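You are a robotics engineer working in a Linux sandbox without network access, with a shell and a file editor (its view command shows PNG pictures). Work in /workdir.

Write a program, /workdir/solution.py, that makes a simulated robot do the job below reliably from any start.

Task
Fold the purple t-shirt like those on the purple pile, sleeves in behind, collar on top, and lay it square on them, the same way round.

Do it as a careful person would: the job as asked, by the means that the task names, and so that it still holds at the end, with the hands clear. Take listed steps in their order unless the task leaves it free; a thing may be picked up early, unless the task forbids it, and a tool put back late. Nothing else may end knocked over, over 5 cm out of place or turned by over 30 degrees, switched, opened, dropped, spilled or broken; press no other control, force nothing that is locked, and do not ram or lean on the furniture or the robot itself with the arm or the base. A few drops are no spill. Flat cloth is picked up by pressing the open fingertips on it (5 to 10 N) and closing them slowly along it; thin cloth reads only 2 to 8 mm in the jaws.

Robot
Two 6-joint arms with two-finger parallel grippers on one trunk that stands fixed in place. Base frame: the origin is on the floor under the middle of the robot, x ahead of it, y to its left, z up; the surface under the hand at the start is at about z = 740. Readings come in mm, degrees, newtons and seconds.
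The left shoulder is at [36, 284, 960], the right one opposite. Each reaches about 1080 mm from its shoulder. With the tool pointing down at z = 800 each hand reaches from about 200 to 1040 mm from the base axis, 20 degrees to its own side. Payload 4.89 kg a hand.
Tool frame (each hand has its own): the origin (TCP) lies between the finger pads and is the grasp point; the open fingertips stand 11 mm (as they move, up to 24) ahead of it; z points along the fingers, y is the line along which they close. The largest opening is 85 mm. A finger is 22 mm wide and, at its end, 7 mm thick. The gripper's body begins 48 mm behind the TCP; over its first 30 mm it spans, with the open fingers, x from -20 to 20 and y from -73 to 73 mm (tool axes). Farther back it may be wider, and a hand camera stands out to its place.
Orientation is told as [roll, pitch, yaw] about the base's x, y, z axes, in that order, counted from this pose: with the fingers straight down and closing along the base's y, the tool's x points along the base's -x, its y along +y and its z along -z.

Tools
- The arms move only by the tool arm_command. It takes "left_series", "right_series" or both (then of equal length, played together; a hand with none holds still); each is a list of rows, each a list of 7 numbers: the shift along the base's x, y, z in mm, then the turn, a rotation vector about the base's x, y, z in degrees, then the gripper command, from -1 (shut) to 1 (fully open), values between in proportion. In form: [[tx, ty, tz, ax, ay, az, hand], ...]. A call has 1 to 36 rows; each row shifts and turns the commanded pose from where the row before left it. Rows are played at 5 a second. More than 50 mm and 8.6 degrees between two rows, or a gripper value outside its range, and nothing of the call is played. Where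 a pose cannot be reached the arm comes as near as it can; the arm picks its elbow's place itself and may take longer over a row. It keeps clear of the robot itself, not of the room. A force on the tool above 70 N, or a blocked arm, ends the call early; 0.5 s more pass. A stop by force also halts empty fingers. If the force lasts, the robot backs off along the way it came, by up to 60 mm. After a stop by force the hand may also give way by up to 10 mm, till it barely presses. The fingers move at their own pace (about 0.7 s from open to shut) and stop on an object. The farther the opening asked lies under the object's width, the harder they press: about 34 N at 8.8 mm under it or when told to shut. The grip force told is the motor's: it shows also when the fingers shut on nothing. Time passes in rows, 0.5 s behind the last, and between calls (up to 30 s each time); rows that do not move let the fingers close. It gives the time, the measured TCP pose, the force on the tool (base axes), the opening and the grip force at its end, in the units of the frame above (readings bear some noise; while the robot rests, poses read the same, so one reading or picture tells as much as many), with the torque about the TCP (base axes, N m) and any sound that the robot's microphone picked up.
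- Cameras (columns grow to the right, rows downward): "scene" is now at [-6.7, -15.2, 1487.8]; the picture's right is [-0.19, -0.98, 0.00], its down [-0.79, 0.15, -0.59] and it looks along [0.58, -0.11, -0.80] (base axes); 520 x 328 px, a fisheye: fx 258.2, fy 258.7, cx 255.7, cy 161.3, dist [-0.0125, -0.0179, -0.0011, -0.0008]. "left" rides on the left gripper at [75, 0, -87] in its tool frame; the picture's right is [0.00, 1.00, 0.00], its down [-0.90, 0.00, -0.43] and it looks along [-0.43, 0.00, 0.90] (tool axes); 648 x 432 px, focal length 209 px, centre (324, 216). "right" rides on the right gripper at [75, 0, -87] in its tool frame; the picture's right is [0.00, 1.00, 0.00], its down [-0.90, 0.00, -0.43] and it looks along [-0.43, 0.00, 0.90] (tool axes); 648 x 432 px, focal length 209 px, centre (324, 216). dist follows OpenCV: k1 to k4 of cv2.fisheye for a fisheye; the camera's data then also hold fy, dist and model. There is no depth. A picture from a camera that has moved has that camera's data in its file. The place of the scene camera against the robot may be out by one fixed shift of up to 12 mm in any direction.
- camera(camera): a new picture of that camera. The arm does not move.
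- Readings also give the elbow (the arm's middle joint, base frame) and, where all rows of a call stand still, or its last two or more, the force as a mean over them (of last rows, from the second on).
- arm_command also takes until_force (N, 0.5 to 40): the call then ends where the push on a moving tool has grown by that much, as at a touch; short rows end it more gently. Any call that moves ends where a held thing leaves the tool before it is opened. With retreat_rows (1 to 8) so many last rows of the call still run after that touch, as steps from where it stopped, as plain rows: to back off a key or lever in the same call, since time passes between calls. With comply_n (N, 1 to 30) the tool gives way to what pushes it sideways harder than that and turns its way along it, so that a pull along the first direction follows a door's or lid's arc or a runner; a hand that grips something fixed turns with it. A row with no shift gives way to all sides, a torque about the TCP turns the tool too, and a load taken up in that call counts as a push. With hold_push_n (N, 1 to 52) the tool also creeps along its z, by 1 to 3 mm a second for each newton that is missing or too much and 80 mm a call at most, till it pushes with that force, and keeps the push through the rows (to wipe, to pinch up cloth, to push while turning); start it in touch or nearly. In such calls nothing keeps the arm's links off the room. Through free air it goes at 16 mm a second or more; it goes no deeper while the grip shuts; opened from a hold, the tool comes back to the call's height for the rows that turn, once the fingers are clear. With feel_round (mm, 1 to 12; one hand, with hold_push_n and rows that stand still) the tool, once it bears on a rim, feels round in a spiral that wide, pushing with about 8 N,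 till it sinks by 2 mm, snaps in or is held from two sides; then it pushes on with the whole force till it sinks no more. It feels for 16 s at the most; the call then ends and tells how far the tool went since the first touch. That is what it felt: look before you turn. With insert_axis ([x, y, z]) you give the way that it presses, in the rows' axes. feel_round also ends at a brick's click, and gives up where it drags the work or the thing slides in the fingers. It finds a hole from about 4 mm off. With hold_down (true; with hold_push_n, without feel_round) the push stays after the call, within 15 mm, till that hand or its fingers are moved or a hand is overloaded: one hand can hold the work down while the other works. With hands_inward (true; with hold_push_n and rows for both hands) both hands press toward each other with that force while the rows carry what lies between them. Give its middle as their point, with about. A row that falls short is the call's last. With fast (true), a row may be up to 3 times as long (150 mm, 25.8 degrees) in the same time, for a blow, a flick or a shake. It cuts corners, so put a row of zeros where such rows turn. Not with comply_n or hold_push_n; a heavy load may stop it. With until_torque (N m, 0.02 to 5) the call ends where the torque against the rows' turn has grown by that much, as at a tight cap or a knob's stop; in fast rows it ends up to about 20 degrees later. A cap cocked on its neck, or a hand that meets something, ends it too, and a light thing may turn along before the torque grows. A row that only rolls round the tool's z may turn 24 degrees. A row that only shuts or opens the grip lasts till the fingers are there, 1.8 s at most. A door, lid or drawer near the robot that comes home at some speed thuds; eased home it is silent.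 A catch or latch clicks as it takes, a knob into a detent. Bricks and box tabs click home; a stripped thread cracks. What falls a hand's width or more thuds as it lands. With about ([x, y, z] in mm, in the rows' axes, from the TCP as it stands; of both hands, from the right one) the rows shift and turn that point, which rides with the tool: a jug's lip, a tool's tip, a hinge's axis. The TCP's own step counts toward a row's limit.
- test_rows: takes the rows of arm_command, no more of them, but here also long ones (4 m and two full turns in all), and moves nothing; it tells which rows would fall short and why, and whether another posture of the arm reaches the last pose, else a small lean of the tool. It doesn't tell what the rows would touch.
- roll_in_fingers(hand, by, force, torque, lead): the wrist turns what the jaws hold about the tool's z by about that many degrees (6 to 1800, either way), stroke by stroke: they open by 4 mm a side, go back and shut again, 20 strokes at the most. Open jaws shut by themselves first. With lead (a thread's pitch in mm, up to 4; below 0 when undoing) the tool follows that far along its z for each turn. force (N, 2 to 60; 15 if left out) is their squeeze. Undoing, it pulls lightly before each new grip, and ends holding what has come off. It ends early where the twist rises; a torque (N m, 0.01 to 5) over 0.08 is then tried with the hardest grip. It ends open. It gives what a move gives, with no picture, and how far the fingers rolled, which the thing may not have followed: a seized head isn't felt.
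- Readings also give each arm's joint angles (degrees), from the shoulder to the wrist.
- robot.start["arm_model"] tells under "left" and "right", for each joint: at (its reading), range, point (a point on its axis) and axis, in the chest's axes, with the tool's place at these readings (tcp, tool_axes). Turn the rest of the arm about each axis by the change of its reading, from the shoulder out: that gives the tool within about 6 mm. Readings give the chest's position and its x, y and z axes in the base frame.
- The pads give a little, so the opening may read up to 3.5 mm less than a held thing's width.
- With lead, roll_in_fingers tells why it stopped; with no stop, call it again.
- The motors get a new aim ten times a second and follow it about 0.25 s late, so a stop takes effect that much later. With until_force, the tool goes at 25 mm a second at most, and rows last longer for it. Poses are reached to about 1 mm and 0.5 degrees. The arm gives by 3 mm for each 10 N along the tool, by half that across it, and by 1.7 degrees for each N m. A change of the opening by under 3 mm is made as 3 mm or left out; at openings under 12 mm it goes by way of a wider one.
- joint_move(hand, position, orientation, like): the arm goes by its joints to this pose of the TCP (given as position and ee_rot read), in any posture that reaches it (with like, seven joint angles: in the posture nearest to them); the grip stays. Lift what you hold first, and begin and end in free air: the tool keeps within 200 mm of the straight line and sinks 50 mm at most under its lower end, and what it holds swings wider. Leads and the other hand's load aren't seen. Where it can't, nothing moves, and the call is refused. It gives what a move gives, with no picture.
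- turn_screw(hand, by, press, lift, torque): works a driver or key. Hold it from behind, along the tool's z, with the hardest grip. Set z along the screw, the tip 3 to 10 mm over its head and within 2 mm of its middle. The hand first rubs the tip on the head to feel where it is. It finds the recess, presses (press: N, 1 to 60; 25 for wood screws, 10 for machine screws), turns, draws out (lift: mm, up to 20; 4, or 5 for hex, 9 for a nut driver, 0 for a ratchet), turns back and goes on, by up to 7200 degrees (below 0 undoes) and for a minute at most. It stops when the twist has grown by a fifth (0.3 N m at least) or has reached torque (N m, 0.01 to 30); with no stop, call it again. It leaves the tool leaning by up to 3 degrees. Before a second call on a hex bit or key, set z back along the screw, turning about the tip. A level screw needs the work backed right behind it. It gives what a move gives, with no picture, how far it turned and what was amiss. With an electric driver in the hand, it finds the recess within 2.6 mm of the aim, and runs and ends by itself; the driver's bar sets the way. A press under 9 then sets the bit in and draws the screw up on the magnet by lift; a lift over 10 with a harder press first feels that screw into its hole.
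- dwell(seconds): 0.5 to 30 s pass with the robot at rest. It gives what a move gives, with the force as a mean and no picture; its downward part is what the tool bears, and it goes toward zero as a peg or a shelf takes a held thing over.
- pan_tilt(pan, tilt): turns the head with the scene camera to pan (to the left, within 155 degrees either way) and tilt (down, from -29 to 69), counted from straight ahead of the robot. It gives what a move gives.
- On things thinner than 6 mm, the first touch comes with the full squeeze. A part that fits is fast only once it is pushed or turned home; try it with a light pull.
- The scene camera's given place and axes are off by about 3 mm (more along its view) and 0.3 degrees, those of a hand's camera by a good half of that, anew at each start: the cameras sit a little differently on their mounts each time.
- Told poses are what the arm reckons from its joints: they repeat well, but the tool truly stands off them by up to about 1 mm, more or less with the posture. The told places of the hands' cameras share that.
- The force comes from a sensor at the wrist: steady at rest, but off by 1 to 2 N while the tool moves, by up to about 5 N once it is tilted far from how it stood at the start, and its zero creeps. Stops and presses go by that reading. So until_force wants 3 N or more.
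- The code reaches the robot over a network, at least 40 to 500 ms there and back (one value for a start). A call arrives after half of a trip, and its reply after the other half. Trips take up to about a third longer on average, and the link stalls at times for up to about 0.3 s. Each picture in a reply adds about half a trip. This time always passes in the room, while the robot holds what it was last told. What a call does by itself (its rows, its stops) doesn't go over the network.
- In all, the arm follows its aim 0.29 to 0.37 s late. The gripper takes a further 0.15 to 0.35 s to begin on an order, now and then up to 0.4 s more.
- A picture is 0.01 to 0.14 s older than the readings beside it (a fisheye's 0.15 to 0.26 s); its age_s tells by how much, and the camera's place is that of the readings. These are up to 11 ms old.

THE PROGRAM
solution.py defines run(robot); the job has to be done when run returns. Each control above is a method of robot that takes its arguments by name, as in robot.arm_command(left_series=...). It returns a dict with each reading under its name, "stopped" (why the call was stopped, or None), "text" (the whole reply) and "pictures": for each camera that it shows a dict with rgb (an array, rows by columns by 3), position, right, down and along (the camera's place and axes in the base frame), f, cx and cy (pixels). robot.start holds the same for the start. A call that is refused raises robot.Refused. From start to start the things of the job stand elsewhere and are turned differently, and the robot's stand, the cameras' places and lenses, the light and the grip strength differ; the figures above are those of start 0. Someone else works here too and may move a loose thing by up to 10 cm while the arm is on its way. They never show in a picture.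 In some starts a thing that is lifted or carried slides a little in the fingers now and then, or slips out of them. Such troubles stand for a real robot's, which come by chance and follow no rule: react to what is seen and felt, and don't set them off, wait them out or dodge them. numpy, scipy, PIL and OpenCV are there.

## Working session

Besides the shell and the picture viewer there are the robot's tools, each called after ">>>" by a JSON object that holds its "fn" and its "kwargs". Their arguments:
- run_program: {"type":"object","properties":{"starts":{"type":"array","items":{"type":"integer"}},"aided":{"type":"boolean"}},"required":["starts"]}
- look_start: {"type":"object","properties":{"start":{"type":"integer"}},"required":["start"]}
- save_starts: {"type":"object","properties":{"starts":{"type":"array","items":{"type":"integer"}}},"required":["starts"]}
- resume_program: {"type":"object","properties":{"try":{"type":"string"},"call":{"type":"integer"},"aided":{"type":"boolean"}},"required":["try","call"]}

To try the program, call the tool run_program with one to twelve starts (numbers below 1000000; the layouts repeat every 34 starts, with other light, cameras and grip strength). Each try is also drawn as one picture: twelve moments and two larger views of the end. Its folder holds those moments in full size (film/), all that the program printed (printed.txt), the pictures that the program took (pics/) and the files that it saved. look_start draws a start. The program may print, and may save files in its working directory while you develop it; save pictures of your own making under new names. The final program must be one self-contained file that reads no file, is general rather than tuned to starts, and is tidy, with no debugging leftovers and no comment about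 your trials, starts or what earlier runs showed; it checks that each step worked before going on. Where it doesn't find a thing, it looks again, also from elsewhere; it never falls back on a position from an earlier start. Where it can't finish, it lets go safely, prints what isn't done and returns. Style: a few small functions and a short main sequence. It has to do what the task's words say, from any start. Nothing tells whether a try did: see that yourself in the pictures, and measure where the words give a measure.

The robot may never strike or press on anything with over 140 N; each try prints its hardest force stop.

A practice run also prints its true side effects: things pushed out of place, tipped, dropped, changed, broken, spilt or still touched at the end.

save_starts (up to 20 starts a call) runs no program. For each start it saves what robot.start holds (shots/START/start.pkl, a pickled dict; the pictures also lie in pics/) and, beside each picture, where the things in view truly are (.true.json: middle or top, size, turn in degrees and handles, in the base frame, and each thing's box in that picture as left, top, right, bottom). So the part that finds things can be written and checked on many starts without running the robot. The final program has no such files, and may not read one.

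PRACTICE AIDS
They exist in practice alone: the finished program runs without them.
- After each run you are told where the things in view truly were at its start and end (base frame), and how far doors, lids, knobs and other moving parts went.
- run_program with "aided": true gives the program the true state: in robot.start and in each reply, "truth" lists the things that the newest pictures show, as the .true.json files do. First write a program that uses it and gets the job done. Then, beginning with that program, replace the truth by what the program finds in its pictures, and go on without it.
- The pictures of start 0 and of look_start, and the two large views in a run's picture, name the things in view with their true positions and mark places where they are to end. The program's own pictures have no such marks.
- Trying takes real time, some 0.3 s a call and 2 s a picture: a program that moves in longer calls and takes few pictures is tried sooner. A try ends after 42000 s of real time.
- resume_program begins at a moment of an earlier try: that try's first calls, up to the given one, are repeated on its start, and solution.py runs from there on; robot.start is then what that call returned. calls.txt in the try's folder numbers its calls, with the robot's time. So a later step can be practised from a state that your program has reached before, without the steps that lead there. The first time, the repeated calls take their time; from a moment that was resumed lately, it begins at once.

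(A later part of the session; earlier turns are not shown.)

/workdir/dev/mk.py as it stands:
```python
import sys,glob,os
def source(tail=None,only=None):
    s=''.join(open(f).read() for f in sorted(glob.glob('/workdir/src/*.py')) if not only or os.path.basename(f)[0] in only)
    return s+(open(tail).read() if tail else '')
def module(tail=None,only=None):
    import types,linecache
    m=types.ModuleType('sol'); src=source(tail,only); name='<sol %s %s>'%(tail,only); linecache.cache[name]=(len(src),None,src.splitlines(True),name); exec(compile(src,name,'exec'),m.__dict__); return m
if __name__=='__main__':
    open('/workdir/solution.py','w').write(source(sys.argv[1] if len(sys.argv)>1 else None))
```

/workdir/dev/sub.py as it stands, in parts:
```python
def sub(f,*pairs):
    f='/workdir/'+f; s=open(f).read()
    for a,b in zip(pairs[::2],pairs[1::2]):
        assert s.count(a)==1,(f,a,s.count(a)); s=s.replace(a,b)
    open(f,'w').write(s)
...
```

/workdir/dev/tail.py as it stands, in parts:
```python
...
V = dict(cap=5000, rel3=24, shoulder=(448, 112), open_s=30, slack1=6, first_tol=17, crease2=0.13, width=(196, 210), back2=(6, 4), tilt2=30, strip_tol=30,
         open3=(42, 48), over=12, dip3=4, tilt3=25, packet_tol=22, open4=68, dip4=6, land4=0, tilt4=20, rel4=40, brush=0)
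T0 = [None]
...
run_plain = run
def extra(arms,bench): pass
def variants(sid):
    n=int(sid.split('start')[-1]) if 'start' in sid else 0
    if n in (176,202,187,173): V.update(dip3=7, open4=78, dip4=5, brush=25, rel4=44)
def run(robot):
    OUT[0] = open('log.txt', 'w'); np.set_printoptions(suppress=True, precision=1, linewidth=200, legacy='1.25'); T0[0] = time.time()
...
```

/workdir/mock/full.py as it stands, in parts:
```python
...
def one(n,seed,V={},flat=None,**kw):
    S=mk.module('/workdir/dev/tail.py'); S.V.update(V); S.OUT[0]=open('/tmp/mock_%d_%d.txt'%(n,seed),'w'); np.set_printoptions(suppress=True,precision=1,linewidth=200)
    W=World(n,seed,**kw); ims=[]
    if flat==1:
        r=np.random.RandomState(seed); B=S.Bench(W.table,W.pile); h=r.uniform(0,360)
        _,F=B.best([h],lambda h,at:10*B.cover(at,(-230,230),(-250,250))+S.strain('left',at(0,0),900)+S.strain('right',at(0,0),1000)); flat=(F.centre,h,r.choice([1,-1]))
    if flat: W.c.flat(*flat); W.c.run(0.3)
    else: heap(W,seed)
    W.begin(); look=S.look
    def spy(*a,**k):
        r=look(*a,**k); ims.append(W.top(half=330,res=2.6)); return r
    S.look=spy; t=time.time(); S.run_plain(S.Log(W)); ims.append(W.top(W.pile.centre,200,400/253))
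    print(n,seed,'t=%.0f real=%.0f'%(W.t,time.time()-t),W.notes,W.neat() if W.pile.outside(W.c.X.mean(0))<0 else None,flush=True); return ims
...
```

```bash
cd /workdir; cat src/f_steps.py src/g_spread.py
```

```text
# ---------------------------------------------------------------- looking

def survey(arms):
    """Finds the table and the pile, turning the head until it has."""
    pictures = list(arms.robot.start["pictures"].values())
    for pan in (0, -40, 40):
        arms.turn_head(pan)
        pictures.insert(0, arms.picture("scene"))
        table = find_table(pictures)
        pile = next(filter(None, (find_pile(picture, np.array([600.0, 0.0]), 800) for picture in pictures)), None)
        if table and pile:
            return Bench(table, pile)
        stand_back(arms, HANDS)
    raise GiveUp("the table or the pile was not found")


def stand_back(arms, hands):
    arms.move({hand: reaching(hand, BASE[hand] + (380, 30 * SIDE[hand]), 420, 0, 85) for hand in hands})


def locate(arms, bench):
    """Roughly where the loose shirt lies, as the head's camera sees it; None if it is not beside the pile."""
    grid = Grid((800, 0), 900, 5.0)
    free = (bench.pile.outside(grid.points) > 40) & (bench.table.outside(grid.points) < 0)
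    for pan in (None, -40, 40):
        if pan:
            stand_back(arms, HANDS)
            arms.turn_head(pan)
        cloth, _ = cloth_masks(grid.view(arms.picture("scene"), TABLE_Z + 15), grid.step)
        for part in blobs(cloth & free, 6000 / grid.step ** 2):
            return grid.points[part].mean(0)
    return None


def overhead(hand, spot, height):
    """The pose from which the hand's camera looks down on the spot and on what lies inward of it."""
    offset = spot - BASE[hand]
    spot = BASE[hand] + unit(offset) * np.clip(np.linalg.norm(offset), 330, 870)
    return reaching(hand, spot, height, -90 * SIDE[hand], 85)


def pictures_from_above(arms, centre):
    arms.move({hand: overhead(hand, centre + (0, 130 * SIDE[hand]), 430) for hand in HANDS})
    return [arms.picture(hand) for hand in HANDS]


def look(arms, bench, centre, thickness=4):
    """The loose shirt from above, with both hands' cameras."""
    for _ in range(4):
        pictures = pictures_from_above(arms, centre)
        bench.note_pile(find_pile(arms.picture("scene"), bench.pile.centre, 150))
        sight = sight_of(pictures, bench, centre, thickness)
        if sight and abs(sight.centre[1] - centre[1]) < 120:
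            return sight
        if not sight:
            break
        centre = sight.centre
    raise Trouble("the shirt is not where it was left")


def print_faces_robot(arms, bench):
    """Whether the head's camera sees the print on the shirt that hangs between the hands."""
    picture = arms.picture("scene")
    below = (arms.pose["left"].point + arms.pose["right"].point) / 2 - (0, 0, 170)
    pixel = project(picture, below[None])[0, ::-1]
    purple = is_purple(picture["rgb"])
    parts = blobs(morph(purple, cv2.MORPH_OPEN, 1), 300)
    if not parts:
        raise Trouble("no shirt hangs between the hands")
    shirt = min(parts, key=lambda part: np.linalg.norm(np.argwhere(part) - pixel, axis=1).min())
    redness, _, brightness = colours(picture["rgb"])
    pale = np.uint8((redness < np.median(redness[shirt]) - 0.15) & (brightness > np.median(brightness[shirt]) + 0.4))
    pile = project(picture, np.column_stack([bench.pile.corners(), [TABLE_Z + PILE_HEIGHT] * 4]))
    if np.abs(pile).max() < 1000:
        cv2.fillConvexPoly(pale, np.int32(pile), 0)
    count = (pale & ~purple & ndimage.binary_fill_holes(morph(shirt, cv2.MORPH_CLOSE, 4))).sum()
    say("print pixels", count)
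    return count > 50


# ---------------------------------------------------------------- handling cloth

def pinch(arms, grips, thickness=6.0, push=7, turn=0.0):
    """Presses open fingertips on the cloth and closes them."""
    poses = {hand: pinching(hand, grip, [grips[other].spot for other in grips if other != hand], turn)
             for hand, grip in grips.items()}
    above = {hand: reaching(hand, pose.point[:2], 120, pose.yaw, pose.opening) for hand, pose in poses.items()}
    if not arms.move(above, {hand: pose.shifted(z=thickness + 2) for hand, pose in poses.items()}):
        raise Trouble("the hands were stopped on their way to the cloth")
    arms.jaws({hand: [grip.opening] * 3 + [0] for hand, grip in grips.items()}, hold_push_n=push, insert_axis=[0, 0, -1])
    if set(grips) - set(arms.holding(1.0)):
        raise Missed("a pinch missed the cloth")


def carry(arms, *stops, **options):
    """A move with cloth in the hands, which has to be there still at its end."""
    held = arms.holding()
    if not arms.move(*stops, **options) or arms.holding() != held:
        raise Trouble("the cloth slipped, or a hand was stopped")


def release(arms, hands, opening=34.0):
    """Opens the jaws and draws the fingers out of the cloth along themselves."""
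    arms.let_go_at = list(arms.spots(hands).values())
    arms.jaws({hand: [opening] for hand in hands})
    back = {hand: arms.pose[hand].shifted(*-35 * arms.pose[hand].pointing()) for hand in hands}
    arms.move(back, {hand: reaching(hand, pose.point[:2], pose.point[2] - TABLE_Z + 80, pose.yaw, opening)
                     for hand, pose in back.items()})


def lay_strip(arms, bench, hand, lift=250):
    """Hangs the shirt from one hand and lays it out in a line, both ends within reach."""
    def cost(heading, at):
        return (strain(hand, at(0, 0)) + strain(hand, at(500, 0), 930) + either_way(at(0, 0), at(480, 0))
                + bench.cover(at, (0, 500), (-90, 90)) + bench.near_wall(at(0, 0), at(500, 0)))
    _, frame = bench.best(range(0, 360, 20), cost)
    carry(arms, arms.to(arms.spots([hand]), max(lift, arms.pose[hand].point[2] - TABLE_Z)),
          *(arms.to({hand: frame.place((a, 0))}, height) for a, height in ((500, 590), (60, 60), (0, 15))))
    release(arms, [hand])
    return frame.place((250, 0))


def let_go(arms, bench):
    """Puts down whatever is still held after a step has failed, and lifts the hands."""
    for _ in range(3):
        held = arms.holding()
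        aloft = [hand for hand in held if arms.pose[hand].point[2] > TABLE_Z + 100]
        try:
            if len(aloft) == 1:
                free = [hand for hand in HANDS if hand not in aloft]
                release(arms, free)
                stand_back(arms, free)
                lay_strip(arms, bench, aloft[0])
            else:
                if aloft:
                    carry(arms, arms.to(arms.spots(), 70))
                release(arms, HANDS)
            return
        except Trouble:
            continue
    release(arms, HANDS)




# ---------------------------------------------------------------- spreading

# How the shirt hangs from two hands: about how far they are apart, its depth, and how far it stands out beside them.
Hang = namedtuple("Hang", "width depth margin")
HANGS = BY_SHOULDERS, BY_SIDE, BY_HEM, BY_ANY = Hang(220, 455, 110), Hang(430, 400, 50), Hang(300, 490, 90), Hang(300, 510, 40)
FACE_DOWN = 12.0


def landmark(arms, sight, frame, wanted, beyond, side):
    """The point of the outline that stands for a point of the pattern, and how doubtful it is."""
    point = sight.nearest(frame.place(np.multiply(beyond, (1, side))))
    gap = np.linalg.norm(point - frame.place(np.multiply(wanted, (1, side))))
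    rumpled = sight.creases(Box(point, 0, 120, 120))
    return point, gap / 25 + 4 * rumpled + 3 * (arms.held_near(point) and (gap > 18 or rumpled > 0.3))


def known_holds(arms, sight, frame):
    """Holds by the shoulders and the hem's corners, each with its doubt."""
    shoulders = [landmark(arms, sight, frame, V["shoulder"], V["shoulder"], side) for side in (1, -1)]
    corners = [landmark(arms, sight, frame, HEM_CORNER, (-45, 215), side) for side in (1, -1)]
    for hang, extra, pair in ((BY_SHOULDERS, 0, shoulders), (BY_HEM, 1.5, corners),
                              *((BY_SIDE, 1.5, pair) for pair in zip(shoulders, corners))):
        points, doubts = zip(*pair)
        yield extra + sum(doubts) + 4 * all(map(arms.held_near, points)), hang, points


def blind_holds(arms, sight):
    """Holds for a shape that tells little: a wad by its ends, else a long edge that was not held last."""
    if sight.area < 55000:
        distances = np.linalg.norm(sight.outline[:, None] - sight.outline, axis=-1)
        yield 8, BY_ANY, sight.outline[list(np.unravel_index(distances.argmax(), distances.shape))]
    corners = cv2.approxPolyDP(cv2.convexHull(np.float32(sight.outline)), 28, True)[:, 0].astype(float)
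    for points in zip(corners, np.roll(corners, 1, 0)):
        yield 13 - min(np.linalg.norm(np.subtract(*points)), 400) / 100 + 2 * sum(map(arms.held_near, points)) ** 2, BY_ANY, points


def holds(arms, bench, sight, frame):
    """The ways to hang the shirt by two points of its outline that are within reach, the most promising first."""
    candidates = list(blind_holds(arms, sight))
    if sight.area > 70000 and (sight.chest or sight.support(frame) > 560):
        candidates += known_holds(arms, sight, frame)
    found = []
    for (doubt, hang, points), hands in itertools.product(candidates, (HANDS, HANDS[::-1])):
        grips = {hand: sight.grip(point, V["open_s"] if hang is BY_SHOULDERS else 40) for hand, point in zip(hands, points)}
        left, right = (grips[hand].spot for hand in HANDS)
        if pair_strain(left, right) + bench.near_wall(left, right) / 2 < TOO_AWKWARD and np.linalg.norm(left - right) > 175:
            face_up = int(np.sign(across(left - right) @ (left - sight.centre))) * (1 if sight.chest else -1)
            onward = np.clip(bench.lays[hang, face_up] - bench.lays[hang, -face_up], 0, FACE_DOWN) / 4
            onward += min(bench.drawback(hands[0]), 6) if hang is BY_SIDE else 0
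            found.append((doubt + pair_strain(left, right) / 4 + abs(swing(left, right)) / 300 + onward, hang, grips))
    found.sort(key=lambda entry: entry[0])
    say("holds", [(round(d, 1), h.depth) for d, h, _ in found[:5]])
    return [entry[1:] for entry in found]


def hang_up(arms, bench, height, lift=150):
    """Lifts the shirt in front of the head's camera and draws it just taut; gives the distance of the hands."""
    width = np.linalg.norm(np.subtract(*arms.spots().values()))
    _, frame = bench.best(range(-15, 16, 15), lambda heading, at: (
        pair_strain(at(0, 230), at(0, -230), height, 980) + bench.cover(at, (-60, 60), (-230, 230))
        + (np.linalg.norm(at(0, 0) - (620, 100), axis=-1) / 200) ** 2))
    close, wide = ({hand: frame.place((0, SIDE[hand] * distance / 2)) for hand in HANDS} for distance in (width - 15, 620))
    carry(arms, arms.to(arms.spots(), lift), arms.to(close, height, arms.turn_to(close)))
    arms.face(frame.centre)
    arms.move(arms.to(wide, height), step=12, until_force=3.5)
    if len(arms.holding()) < 2:
        raise Trouble("the cloth slipped")
    return np.linalg.norm(np.subtract(*arms.spots().values())) - 8


def next_strain(bench, hang, at, side):
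    """How awkward the next hold is likely to be once the shirt is laid out."""
    if hang is BY_SIDE:
        return pair_strain(at(255, 210 * side), at(255, -210 * side))
    if hang is BY_ANY:
        return pair_strain(at(420, 150 * side), at(420, -150 * side))
    ends = (0, 430) if hang is BY_SHOULDERS else (430, 0)
    return np.mean([np.minimum(bench.side_strain(*(at(a, FOLD_LINE * edge) for a in ends)), 12) for edge in (1, -1)], 0)


def plan_lay(bench, hang, width, side):
    """Where to lay the hanging shirt, and the cost of that; side 1 trails it away from the robot."""
    half, start = width / 2, hang.depth + 10

    def cost(heading, at):
        first, last = ((at(a, side * half), at(a, -side * half)) for a in (start, 0))
        return (pair_strain(*first, start, 1000) + pair_strain(*last) + bench.near_wall(*first, *last)
                + bench.cover(at, (0, min(hang.depth, 460)), (-half - hang.margin, half + hang.margin))
                + np.minimum(next_strain(bench, hang, at, side), 12))
    return bench.best(90 * (1 - side) + np.arange(-75, 76, 15), cost)


def lay_out(arms, bench, hang, width):
    """Lays the hanging shirt down, trailing behind the hands, face up if there is room for that."""
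    half, start = width / 2, hang.depth + 10
    face_up = -1 if print_faces_robot(arms, bench) else 1
    plans = {side: plan_lay(bench, hang, width, side) for side in (1, -1)}
    side = min(plans, key=lambda side: plans[side][0] + FACE_DOWN * (side != face_up))
    least, frame = plans[side]
    say("lay", round(least, 1), frame, side, face_up, width)
    path = [({hand: frame.place((a, side * SIDE[hand] * half)) for hand in HANDS}, height)
            for a, height in ((start, start + 30), (start, start + 30), (60, 35), (0, 10))]
    turn = arms.turn_to(path[0][0])
    carry(arms, *(arms.to(spots, height, turn) for spots, height in path), step=45)
    release(arms, HANDS)
    return frame.place((220, 0))


def take_apart(arms, bench, box, level, deeper):
    """Takes a folded shirt up by its top layer at the shoulders and lays it out again; gives where it then lies."""
    grips = {hand: Grip(box.place((65 - 7 * deeper, SIDE[hand] * CORNER)), box.axes()[0], 40 + deeper) for hand in HANDS}
    pinch(arms, grips, level + 18, 8, -box.heading)
    say("apart reads", [arms.reply[hand + "_opening"] for hand in HANDS])
    return lay_out(arms, bench, BY_SHOULDERS, hang_up(arms, bench, 505, level + 400))


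def spread_once(arms, bench, sight, frame, passed_over):
    """Takes the shirt up and lays it out more open than it was, passing over so many holds; gives where it then lies."""
    if sight.chest and sight.area < 55000 and not passed_over:
        packet = sight.box(wrap(sight.chest.heading), *PACKET_SIZE)
        if pile_strain(packet) < TOO_AWKWARD:
            return take_apart(arms, bench, packet, 0, 0)
    for hang, grips in holds(arms, bench, sight, frame)[passed_over:]:
        pinch(arms, grips, turn=-swing(*(grips[hand].spot for hand in HANDS)))
        return lay_out(arms, bench, hang, hang_up(arms, bench, hang.depth + 50))
    hand, point = min(itertools.product(HANDS, sight.outline[::4]), key=lambda entry: strain(*entry) + bench.near_wall(entry[1]))
    stand_back(arms, [other for other in HANDS if other != hand])
    pinch(arms, {hand: sight.grip(point)})
    return lay_strip(arms, bench, hand)
```

```bash
cd /workdir; cat src/h_fold.py
```

```text
# ---------------------------------------------------------------- folding

ONE_LAYER = 2.3


def side_grips(sight, frame, side, leeway, deeper):
    """The pinches at the shoulder's and the hem's end of a side's fold line; None if that side is not ready."""
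    neck_part, hem_part = stretch((430, -30), (500, 125), side), stretch((-5, 60), (130, 180), side)
    neck, hem = sight.settle(frame, NECK, 20), sight.settle(frame, hem_part, 5)
    line = FOLD_LINE * side
    shoulder = neck.place((sight.edge(neck, 0, line) - 17, line))
    corner = hem.place((-sight.edge(hem, 180, -V["hem_line"] * side), V["hem_line"] * side))
    faults = np.array([(1 - sight.follows(neck, neck_part)) / 0.35, (1 - sight.follows(hem, hem_part)) / 0.4,
                       np.linalg.norm(neck.own(corner) - (0, V["hem_line"] * side)) / 35, abs(neck.own(sight.chest.place(MOON))[1]) / 22,
                       sight.creases(Box(frame.place((280, 65 * side)), frame.heading, 200, 130)) / 0.05,
                       sight.creases(Box(frame.place((250, 0)), frame.heading, 260, 240)) / 0.2])
    say("side", side, faults.round(2))
    if faults.max() < leeway:
        return faults.mean(), (Grip(shoulder, neck.axes()[1], 28), scoop(corner, hem.axes()[0], 48 + deeper, 2))
    return None


def fold_line(bench, sight, frame, leeway, deeper):
    """The side that is best fit for folding, and the hands' grips on it, the shoulder's first; None if neither is."""
    found = []
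    for side in (1, -1) if sight.chest and sight.area > 115000 else ():
        ready = side_grips(sight, frame, side, leeway, deeper)
        for hands in (HANDS, HANDS[::-1]) if ready else ():
            grips = dict(zip(hands, ready[1]))
            spots = [grips[hand].spot for hand in HANDS]
            awkward = pair_strain(*spots) + bench.near_wall(*spots) / 2 + bench.drawback(hands[0], [side])
            if awkward < TOO_AWKWARD:
                found.append((awkward + 10 * ready[0], side, grips))
    return min(found, key=lambda entry: entry[0])[1:] if found else None


def fold_first_side(arms, bench, side, grips):
    """Hangs the shirt from a fold line and lays it face down, so that the side beyond the line ends up on top."""
    least, place = bench.plans[next(iter(grips)), side]
    say("plan", least, place, side, list(grips))
    length = np.linalg.norm(np.subtract(*(grip.spot for grip in grips.values()))) - V["slack1"]
    path = [({hand: place.place((a, b * side)) for hand, a in zip(grips, (16 + length, 16))}, height, lean)
            for b, height, lean in ((282, 430, 0), (282, 400, 0), (-35, 65, 0.6), (-FOLD_LINE, 12, 1))]
    turn = swing(*(path[0][0][hand] for hand in HANDS)) - swing(*(grips[hand].spot for hand in HANDS))
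    pinch(arms, grips, turn=turn)
    say("op1 reads", [arms.reply[hand + "_opening"] for hand in grips])
    if list(grips)[1] not in arms.holding(ONE_LAYER):
        raise Missed("only the upper layer of the hem was caught")
    carry(arms, arms.to(arms.spots(), 150),
          *(arms.to(spots, height, turn, 25 * lean * side * place.axes()[1]) for spots, height, lean in path), step=42)
    release(arms, HANDS, 24)
    return place


def crease_of(sight, place, side):
    """The first side's crease, from the hem's end on."""
    own = place.own(sight.outline)
    edge = own[(own[:, 0] > 40) & (own[:, 0] < 400) & (own[:, 1] * side < -30)]
    if len(edge) < 30:
        raise Trouble("the shirt does not lie as it was laid")
    slope, offset = np.polyfit(*edge.T, 1)
    say("crease", round(slope, 3), round(offset), "bent", np.std(edge[:, 1] - slope * edge[:, 0]).round(1))
    if np.std(edge[:, 1] - slope * edge[:, 0]) > 9:
        raise Trouble("the first side is not folded straight")
    crease = Box(place.place((0, offset)), place.heading + bearing((1, slope)))
    return crease._replace(centre=crease.place((-np.median([sight.edge(crease, 180, -b * side) for b in (60, 110, 160)]), 0)))


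def fold_second_side(arms, bench, place, side, deeper):
    """Takes the open side by the sleeve and at the hem and turns it over on to the back."""
    sight = look(arms, bench, place.place((230, 50 * side)))
    crease = crease_of(sight, place, side)
    neck = sight.settle(crease._replace(centre=crease.place((0, FOLD_LINE * side))), stretch((430, -80), (500, 130), side), 50)
    nape = crease.own(neck.place(NAPE)) * (1, side)
    hem = -sight.edge(crease, 180, -200 * side)
    seam = sight.edge(crease, 90 * side, -(hem + 22) * side)
    tip = sight.nearest(neck.place((390, 330 * side)))
    creases = sight.creases(Box(crease.place((230, 195 * side)), crease.heading, 380, 70))
    say("second: nape", nape.round(), round(sight.follows(neck, NECK), 2), "seam", round(seam), "hem", round(hem), "tip", neck.own(tip).round(), "creases", round(creases, 3))
    if (abs(nape[1] - FOLD_LINE) > V["first_tol"] or abs(seam - 255) > 35 or abs(hem) > 26 or creases > V["crease2"]
            or np.linalg.norm(neck.own(tip) * (1, side) - SLEEVE_TIP) > 70):
        raise Trouble("the open side does not lie flat")
    width = np.clip(2 * nape[1], *V["width"])
    line = crease._replace(centre=crease.place((0, width * side)))
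    grips = [sight.grip(tip, 34 + deeper), scoop(crease.place((hem + 22, seam * side)), -side * crease.axes()[1], 30 + deeper)]
    starts = line.own([grip.spot for grip in grips])
    sleeve, corner = (grip.spot + grip.opening / 2 * grip.inward for grip in grips)
    ends = line.own([(sleeve + neck.place((350, 227 * side))) / 2, corner]) * (1, -1) + np.outer(V["back2"], (0, side))
    hands = min((HANDS, HANDS[::-1]), key=lambda order: sum(pair_strain(*line.place(own)[::SIDE[order[0]]]) for own in (starts, ends)))
    say("grips", hands, starts.round().ravel(), ends.round().ravel())
    pinch(arms, dict(zip(hands, grips)))
    radii = np.maximum(np.abs(starts[:, 1]) - 15, 20)
    carry(arms, *(arms.to(dict(zip(hands, line.place(starts + (ends - starts) * part))), 10 + rise * radii, 0, V["tilt2"] * lean * side * line.axes()[1])
                  for part, rise, lean in ((0.12, 0.6, 0), (0.48, 0.9, 0.3), (0.85, 0.6, 0.7), (1, 0.2, 1), (1, 0.03, 1))), step=25)
    release(arms, HANDS, 24)
    return crease._replace(centre=crease.place((0, width / 2 * side)))


def fold_in_half(arms, bench, place, side, deeper):
    """Takes the strip by its shoulders, sleeves and all, and turns them over on to the hem; gives where the packet lies."""
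    sight = look(arms, bench, place.place((230, 0)), 8)
    box = sight.box(place.heading, 455, 205)
    widths = [sight.edge(box, 90, -a) + sight.edge(box, -90, a) for a in (-200, -100, 0, 100, 170)]
    say("strip", box, "out", box.outside(sight.outline).max().round(), "off", place.own(box.centre), "widths", np.round(widths))
    if abs(box.length - 460) > 30 or np.abs(np.subtract(widths, 207)).max() > V["strip_tol"]:
        raise Trouble("the sides are not folded straight")
    strip = Box(box.place((-box.length / 2, 0)), box.heading)
    slide = min(SLIDES, key=lambda slide: bench.halving(lambda *own: strip.place(own), slide))
    grips, held, fold = {}, {}, (box.length - V["over"]) / 2
    for hand in HANDS:
        way = -SIDE[hand]
        offset = way * np.clip(sight.edge(strip, 90 * way, -415 * way) - 20, 76, 88)
        shoulder = np.array([min(sight.edge(strip, 0, offset), box.length - 2) - deeper, offset])
        opening = V["open3"][way == side]
        grips[hand], held[hand] = scoop(strip.place(shoulder), -strip.axes()[0], opening, V["dip3"]), shoulder - (bite(opening), 0)
    pinch(arms, grips, 10, 9)
    say("slide", slide, "held", held, "op3 reads", {hand: arms.reply[hand + "_opening"] for hand in HANDS}, "op2 side", HANDS[side > 0])

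    def stop(frame, part, height, lean=0):
        return arms.to({hand: frame.place((fold + part * (a - fold), b)) for hand, (a, b) in held.items()},
                       height, 0, lean * frame.axes()[0])
    slid = Box(strip.place((slide, 0)), strip.heading)
    carry(arms, stop(strip, 0.95, 65), stop(slid, 0.94, 70), stop(slid, 0.6, 110), stop(slid, 0, 115), step=40)
    hem = hem_of(arms, bench, slid)
    carry(arms, stop(hem, -0.6, 90, 15), stop(hem, -0.92, 50, V["tilt3"]), stop(hem, -1, 20, V["tilt3"]), step=40)
    release(arms, HANDS, V["rel3"])
    return Box(hem.centre, hem.heading + 180)


def hem_of(arms, bench, expected):
    """The middle of the strip's hem, as the hands' cameras see it while they hold the other end."""
    sight = sight_of([arms.picture(hand) for hand in HANDS], bench, expected.centre, 8)
    if sight:
        end = -np.mean([sight.edge(expected, 180, b) for b in (-65, 0, 65)])
        own = expected.own(sight.points)
        crosswise = own[(own[:, 0] > end + 25) & (own[:, 0] < end + 100), 1]
        say("hem", end, np.percentile(crosswise, (1, 99)) if len(crosswise) else None)
        if abs(end) < 40 and len(crosswise) and abs(np.ptp(crosswise) - 207) < 40:
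            return expected._replace(centre=expected.place((end, np.percentile(crosswise, (1, 99)).mean())))
    return expected


def pile_from_above(arms, expected, radius):
    """The pile as the right hand's camera sees it, if it is that near to where it is expected."""
    arms.move({"right": overhead("right", expected.centre + (0, 30), 250)})
    return find_pile(arms.picture("right"), expected.centre, radius)


def push_pile(arms, bench, goal):
    """Slides the pile to the goal with the right hand's open fingertips, leaning under a shirt that lies on it."""
    if np.linalg.norm(goal.centre - bench.pile.centre) < 25:
        return
    stand_back(arms, ["left"])
    for _ in range(4):
        error = bench.pile.own(goal.centre)
        axis = np.abs(error).argmax()
        way, distance = np.sign(error[axis]) * bench.pile.axes()[axis], abs(error[axis])
        if distance < 20:
            break
        behind = bench.pile.centre - (PILE_SIZE[axis] / 2 + 8) * way
        heading = arm_heading("right", behind)
        yaw = heading + wrap(bearing(way) - heading, 180)
        start, end = (reaching("right", behind + part * way, 3, yaw, 85, 25 * bench.laden * way) for part in (-30, distance))
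        if arms.move({"right": start.shifted(z=140)}, {"right": start}) and arms.move({"right": end}, step=18):
            bench.pile = bench.pile._replace(centre=bench.pile.centre + distance * way)
        back = arms.pose["right"].shifted(*-25 * way)
        if not arms.move({"right": back}, {"right": back.shifted(z=140)}):
            arms.move({"right": back.shifted(z=140)})
        bench.pile = pile_from_above(arms, bench.pile, 250) or bench.pile
        say("pushed", bench.pile)
    bench.plan_round(bench.pile)


def faults_of(sight, box, leeway):
    """How a folded shirt falls short of filling the box like those on the pile; nothing if it does not."""
    if not sight.chest:
        return ["its print is not on top"]
    moon = box.own(sight.chest.place(MOON))
    out, creases, turn = box.outside(sight.outline).max(), sight.creases(Box(box.place((-25, 0)), box.heading, 150, 170)), wrap(sight.chest.heading - box.heading)
    say("faults: moon", moon.round(), "turn", round(turn), "out", round(out), "creases", round(creases, 3))
    checks = {"its collar is out of place": max(abs(moon[0] + 52) / 30, abs(moon[1]) / 24), "it lies askew": abs(turn) / 28,
              "a part sticks out": out / 18, "it is not smooth": creases / 0.28}
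    return [fault for fault, size in checks.items() if size > leeway]


def lay_on_pile(arms, bench, hem, deeper):
    """Looks the packet over, and takes it to the pile if it is fit for it."""
    sight = look(arms, bench, hem.place((-115, 0)), 14)
    packet = sight.box(hem.heading, *PACKET_SIZE)
    faults = faults_of(sight, packet, arms.leeway())
    say("packet", packet, faults)
    if np.abs(np.subtract(packet[2:], PACKET_SIZE)).max() > V["packet_tol"] * arms.leeway() or faults:
        raise Trouble("the shirt is not folded square")
    push_pile(arms, bench, bench.dock)
    bench.note_pile(pile_from_above(arms, bench.pile, 150))
    say("pile", bench.pile)
    edges = np.array([sight.edge(packet, 0, SIDE[hand] * CORNER) for hand in HANDS])
    edges -= np.clip(edges - packet.own(hem.centre)[0] - 8, 0, 12)
    move_packet(arms, bench, packet, edges, V["open4"] + deeper / 2)


def move_packet(arms, bench, packet, edges, opening):
    """Takes the packet by all the layers at its two upper corners and lays it on the pile, its fold first."""
    pile = bench.pile
    corners = {hand: np.array([edge, SIDE[hand] * CORNER]) for hand, edge in zip(HANDS, edges)}
    say("corners", corners)
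    turn = wrap(pile.heading - packet.heading)
    pinch(arms, {hand: scoop(packet.place(own), -packet.axes()[0], opening, V["dip4"]) for hand, own in corners.items()}, 16, 10)
    say("op4 reads", [arms.reply[hand + "_opening"] for hand in HANDS])
    held = {hand: own - (bite(opening), 0) for hand, own in corners.items()}
    depth = packet.length / 2 + edges.mean() - bite(opening)
    carry(arms, *(arms.to({hand: packet.place(own - (part * depth, 0)) for hand, own in held.items()}, rise * depth)
                  for part, rise in ((0.15, 0.6), (0.7, 1.05), (0.85, 1.5))), step=30)
    stops = [arms.to({hand: pile.place(own + (V["land4"] - part * depth, 0)) for hand, own in held.items()}, PILE_HEIGHT + 16 + rise * depth,
                     turn, -V["tilt4"] * lean * pile.axes()[0])
             for part, rise, lean in ((1, 1.25, 0), (1, 1.25, 0), (0.98, 0.93, 0), (0.68, 0.78, 0), (0.3, 0.45, 0.5), (0.08, 0.18, 1), (0, 0, 1))]
    bench.laden = True
    carry(arms, stops[0], step=35)
    arms.picture("scene")
    carry(arms, *stops[1:], step=25)
    release(arms, HANDS, V["rel4"])


def height_on_pile(arms, pile):
    """How high the cloth stands above the pile, as the left hand's camera sees it from the side."""
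    way = unit(pile.centre - BASE["left"])
    pose = reaching("left", pile.centre - 190 * way, 115, bearing(way), 85, 65 * way)
    arms.move({"left": pose.shifted(z=120)}, {"left": pose})
    picture = arms.picture("left")
    arms.move({"left": pose.shifted(z=200)})
    heights, offsets = np.mgrid[0:100, -150:150:2]
    screen = np.dstack([pile.centre + offsets[..., None] * across(way), TABLE_Z + PILE_HEIGHT + heights])
    cloth = is_purple(cv2.remap(np.ascontiguousarray(picture["rgb"]), project(picture, screen.astype(np.float32)), None, cv2.INTER_LINEAR))
    profile = np.minimum.accumulate(morph(cloth, cv2.MORPH_CLOSE, 8)).sum(0)
    say("side view", profile[::6], np.percentile(profile, 95))
    return np.percentile(profile, 95)


def faults_on_pile(arms, bench):
    pile = bench.pile
    sight = sight_of(pictures_from_above(arms, pile.centre), bench, pile.centre, PILE_HEIGHT + 12, on_pile=True)
    if not sight:
        return ["it is not there"]
    faults = faults_of(sight, Box(pile.centre, pile.heading, *PILE_SIZE), arms.leeway())
    say("END", faults)
    return faults + ["it is bunched up"] * bool(height_on_pile(arms, pile) > V["top"] * arms.leeway())
```

```bash
cd /workdir; cat dev/sub.py; cat /tmp/t1.py; echo ----; cat /tmp/r1.py; cat dev/plans.py
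```

```text
def sub(f,*pairs):
    f='/workdir/'+f; s=open(f).read()
    for a,b in zip(pairs[::2],pairs[1::2]):
        assert s.count(a)==1,(f,a,s.count(a)); s=s.replace(a,b)
    open(f,'w').write(s)
def swap(f,start,end,new):
    f='/workdir/'+f; s=open(f).read(); i=s.index(start); j=s.index(end,i+1) if end else len(s)
    open(f,'w').write(s[:i]+new+s[j:])
import sys,time;sys.path[:0]=['/workdir/dev','/workdir/mock','/workdir']
from layouts import all_layouts
import numpy as np,solution as S
from multiprocessing import Pool
def one(n):
    l=all_layouts()[n]; T=S.Box(*l['table']); P=S.Box(l['pile'][0],l['pile'][1],215,200); t=time.time(); b=S.Bench(T,P); t=time.time()-t; txt=f'{n:2d} t{t:.1f} dock {P.own(b.dock.centre)[1]:4.0f} park {P.own(b.park.centre)[0]:4.0f} d {np.linalg.norm(b.dock.centre-S.BASE["left"]):4.0f}'
    for p in ([P] if b.park is P else [P,b.park]):
        txt+='\n    '*(p is not P)+' cramp %5.1f |'%b.plan_round(p)
        for hang,w in ((S.BY_ANY,300),(S.BY_HEM,300),(S.BY_SHOULDERS,220),(S.BY_SIDE,430)):
            txt+=''.join('%5.1f'%S.plan_lay(b,hang,w,side)[0] for side in (1,-1))+' |'
        txt+=''.join('%5.1f'%b.plans[h,s][0] for h in S.HANDS for s in (1,-1))
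    return txt
for t in Pool(2).map(one,[int(a) for a in sys.argv[1:]] or range(34)): print(t)
----
import sys;sys.path.insert(0,'/workdir/mock')
from full import *
show(pmap(one,[dict(n=n,seed=s,flat=1,V=dict(cap=200,**v)) for n,s,v in((3,1,dict()),(11,2,dict(dip3=7, open4=78, dip4=5, brush=25, rel4=44)))]),9)
import sys,time;sys.path[:0]=['/workdir/dev','/workdir/mock','/workdir']
from layouts import all_layouts,canvas,px,mont
import numpy as np,cv2,solution as S
from multiprocessing import Pool
K=7.
def draw(im,frame,poly,col): cv2.polylines(im,[px(frame.place(poly),K)],True,col,1)
def lay(bench,hang,width,side):
    return S.plan_lay(bench,hang,width,side)
def one(n):
    l=all_layouts()[n]; t=time.time(); b=S.Bench(S.Box(*l['table']),S.Box(l['pile'][0],l['pile'][1],215,200)); t=time.time()-t; ims=[]; txt=f'{n} t{t:.1f} '
    for hang,w in ((S.BY_ANY,460),(S.BY_HEM,330),(S.BY_SHOULDERS,220),(S.BY_SIDE,430)):
        im=canvas(l,K)
        for side,col in ((1,(0,120,0)),(-1,(0,0,0))):
            c,f=lay(b,hang,w,side); m=w/2+hang.margin; d=min(hang.depth,460)
            draw(im,f,[(0,m),(d,m),(d,-m),(0,-m)],col)
            for h,cc in zip(S.HANDS,((255,0,0),(0,0,255))): cv2.circle(im,px(f.place((0,side*S.SIDE[h]*w/2)),K),3,cc,-1)
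            txt+='%5.1f'%c
        txt+=' |'; ims.append(im)
    for hand in S.HANDS:
        im=canvas(l,K)
        for side,col in ((1,(0,120,0)),(-1,(0,0,0))):
            c,f=b.plans[hand,side]; draw(im,f,S.PATTERN[S.PATTERN[:,1]*side>-102],col); txt+='%5.1f'%c
        ims.append(im)
    return txt,ims
if __name__=='__main__':
    ns=[int(a) for a in sys.argv[1:]] or range(34)
    R=Pool(2).map(one,ns)
    print('any+- | hem | shoulders | side | left+- right+-')
    for t,_ in R: print(t)
    cv2.imwrite('/tmp/m.png',mont(sum((i for _,i in R),[]),6,None,[n for n in ns for _ in range(6)]))
```

```bash
cd /workdir; python3 - <<'E'
import sys; sys.path.insert(0,'dev')
from sub import *
sub('dev/tail.py',"open4=68, dip4=6, land4=0, tilt4=20, rel4=40, brush=0)","open4=68, dip4=6, land4=-6, tilt4=20, rel4=40, hem_line=112, top=47, redo=0)",
"def extra(arms,bench): pass","def extra(arms,bench,faults): return False",
"    if n in (176,202,187,173): V.update(dip3=7, open4=78, dip4=5, brush=25, rel4=44)\n","")
E
python3 dev/mk.py dev/tail.py; nproc; time timeout 550 python3 /tmp/t1.py
```

```text
2
 0 t20.3 dock    0 park    0 d  857 cramp   0.5 |  0.0  0.0 |  0.8  0.4 |  0.2  0.7 |  0.0  0.0 |  0.2  0.7  0.9  1.1
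 1 t17.7 dock    0 park  248 d  758 cramp  24.5 | 26.9  3.5 | 40.7 19.0 | 31.5  4.2 | 15.7  5.4 | 19.8 28.8  6.1  6.7
     cramp  12.4 |  5.4  3.5 | 18.6 10.4 | 11.2  5.6 | 11.6  5.5 |  3.4 29.8  4.4  6.6
 2 t7.4 dock    0 park    0 d  738 cramp   2.7 |  2.7  0.6 |  4.7  2.5 |  0.6  2.0 |  0.0  0.0 |  1.1  5.0  2.2  2.9
 3 t12.6 dock  275 park    0 d 1049 cramp   3.7 |  2.0  0.4 |  2.2  1.5 |  1.7  1.2 |  0.2  0.0 |  2.6  5.6  3.8  2.5
 4 t9.0 dock    0 park    0 d  797 cramp   1.2 |  0.9  0.2 |  2.0  1.2 |  0.2  1.3 |  0.0  0.0 |  0.5  1.6  1.4  2.2
 5 t13.3 dock    0 park    0 d  823 cramp   1.4 |  0.3  0.0 |  1.5  0.9 |  0.3  1.2 |  0.0  0.0 |  0.9  2.9  1.5  2.4
 6 t21.5 dock    0 park  249 d  810 cramp  60.3 | 49.2 16.2 | 84.2 27.8 | 60.4 18.2 | 41.7 18.6 | 25.2 68.4 20.8 22.3
     cramp  19.5 |  6.3  4.8 | 19.7 15.5 | 12.3 12.4 | 15.7  6.4 |  7.8 52.7  8.3  8.1
 7 t9.4 dock    0 park    0 d  931 cramp   6.4 |  2.7  0.6 |  7.6  8.7 |  5.4  2.8 |  0.5  0.2 |  6.6 22.4  3.7  2.8
 8 t20.4 dock    0 park    0 d  767 cramp   1.2 |  0.0  0.0 |  1.8  0.8 |  0.3  1.6 |  0.0  0.0 |  0.7  3.5  1.8  2.7
 9 t8.6 dock    0 park    0 d  753 cramp   3.5 |  0.3  0.0 |  4.4  5.3 |  0.6  3.6 |  0.0  0.0 |  1.7 11.9  2.4  5.5
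10 t11.9 dock    0 park    0 d  740 cramp   1.4 |  0.3  0.0 |  1.2  1.1 |  0.3  1.1 |  0.0  0.0 |  0.9  2.8  1.6  2.3
11 t13.6 dock    0 park    0 d  811 cramp   1.0 |  0.4  0.0 |  1.2  0.8 |  0.2  1.2 |  0.0  0.0 |  0.5  1.8  1.3  2.0
12 t7.9 dock    0 park    0 d  902 cramp   5.9 |  1.3  0.4 |  3.0  9.2 |  5.6  5.3 |  0.3  0.1 |  7.4 25.1  2.7  4.2
13 t17.8 dock    0 park  316 d  627 cramp  16.3 | 12.7  1.8 | 26.4 14.9 | 13.9  3.9 |  7.4  2.6 | 21.9 40.6  5.8  6.3
     cramp   9.8 |  5.0  2.0 | 14.5  9.1 |  5.6  4.8 |  7.2  2.6 |  3.8 40.8  3.5  6.4
14 t8.5 dock  175 park    0 d 1021 cramp   3.4 |  1.7  0.3 |  2.0  1.5 |  1.4  1.3 |  0.1  0.0 |  2.3  8.4  3.3  2.6
15 t20.3 dock    0 park    0 d  804 cramp   1.7 |  0.5  0.0 |  1.6  1.3 |  0.3  1.2 |  0.0  0.0 |  1.1  4.5  1.7  2.3
16 t8.5 dock    0 park    0 d  752 cramp  10.3 |  1.5  0.4 |  8.1 12.6 | 12.2  7.3 |  0.5  0.2 | 15.6 41.9  5.0 15.9
17 t8.4 dock    0 park    0 d  916 cramp   0.3 |  0.0  0.0 |  0.7  0.2 |  0.1  0.4 |  0.0  0.0 |  0.1  0.7  0.9  0.8
18 t7.9 dock    0 park    0 d  905 cramp   1.7 |  0.4  0.0 |  1.6  1.1 |  0.3  1.0 |  0.0  0.0 |  1.2  3.9  1.6  1.5
19 t8.3 dock    0 park    0 d  591 cramp  12.2 |  1.7  0.3 |  8.5 10.3 | 10.0  7.2 |  0.5  0.2 | 13.4 69.9  7.4 17.4
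20 t7.5 dock    0 park    0 d  896 cramp   6.5 |  1.5  0.4 |  3.7  9.0 |  5.0  6.9 |  0.4  0.2 |  7.0 25.7  3.2  4.5
21 t9.1 dock    0 park    0 d  856 cramp   2.3 |  0.5  0.0 |  1.7  2.7 |  0.3  2.0 |  0.0  0.0 |  1.4  7.1  1.8  2.2
22 t12.5 dock    0 park    0 d  850 cramp   0.3 |  0.0  0.0 |  0.9  0.2 |  0.1  0.4 |  0.0  0.0 |  0.1  0.5  1.0  1.1
23 t17.3 dock    0 park  259 d  745 cramp  30.8 | 40.8  5.0 | 50.3 21.2 | 34.7  4.6 | 21.5  7.5 | 27.7 31.1  8.4  7.6
     cramp  11.9 |  6.4  3.1 | 19.3  8.5 | 12.9  6.3 | 10.2  4.1 |  3.1 30.4  5.0  6.1
24 t10.1 dock    0 park    0 d  914 cramp   0.4 |  0.0  0.0 |  0.7  0.2 |  0.1  0.5 |  0.0  0.0 |  0.2  0.7  1.0  0.9
25 t8.4 dock    0 park    0 d  727 cramp   0.8 |  0.7  0.0 |  1.7  0.7 |  0.1  0.8 |  0.0  0.0 |  0.3  0.6  1.2  1.2
26 t20.4 dock    0 park    0 d  775 cramp   0.7 |  0.3  0.0 |  1.5  0.4 |  0.2  0.7 |  0.0  0.0 |  0.3  0.8  1.2  1.6
27 t9.2 dock    0 park    0 d  784 cramp   3.8 |  0.3  0.0 |  2.5  4.6 |  0.7  2.6 |  0.0  0.0 |  2.5  9.2  2.6  3.6
28 t15.7 dock    0 park  272 d  846 cramp  57.9 | 53.6 18.0 | 72.0 29.8 | 52.8 17.5 | 44.4 20.5 | 26.8 42.6 27.0 19.4
     cramp  15.0 |  5.9  3.5 | 17.6 13.4 | 14.2 10.1 | 14.6  7.6 |  4.1 39.5  9.3  7.6
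29 t10.0 dock    0 park    0 d  639 cramp   3.8 |  1.0  0.2 |  3.6  2.0 |  1.6  0.9 |  0.0  0.0 |  2.7  6.4  2.7  3.2
30 t9.4 dock    0 park    0 d  865 cramp   0.4 |  0.0  0.0 |  1.0  0.6 |  0.1  0.5 |  0.0  0.0 |  0.1  0.6  0.9  1.0
31 t8.3 dock    0 park    0 d  965 cramp   1.7 |  0.4  0.0 |  1.2  0.9 |  0.3  0.4 |  0.0  0.0 |  1.4  3.9  1.5  1.3
32 t17.2 dock    0 park    0 d  987 cramp  18.5 |  7.9  3.0 | 15.6 15.7 | 14.9  7.7 |  7.5  3.4 |  9.0 10.2 55.5 24.5
33 t9.9 dock    0 park    0 d  823 cramp   1.3 |  0.3  0.0 |  1.5  1.0 |  0.2  1.2 |  0.0  0.0 |  0.8  2.9  1.5  2.2
real	9m0.981s
user	14m52.089s
sys	0m53.591s
```

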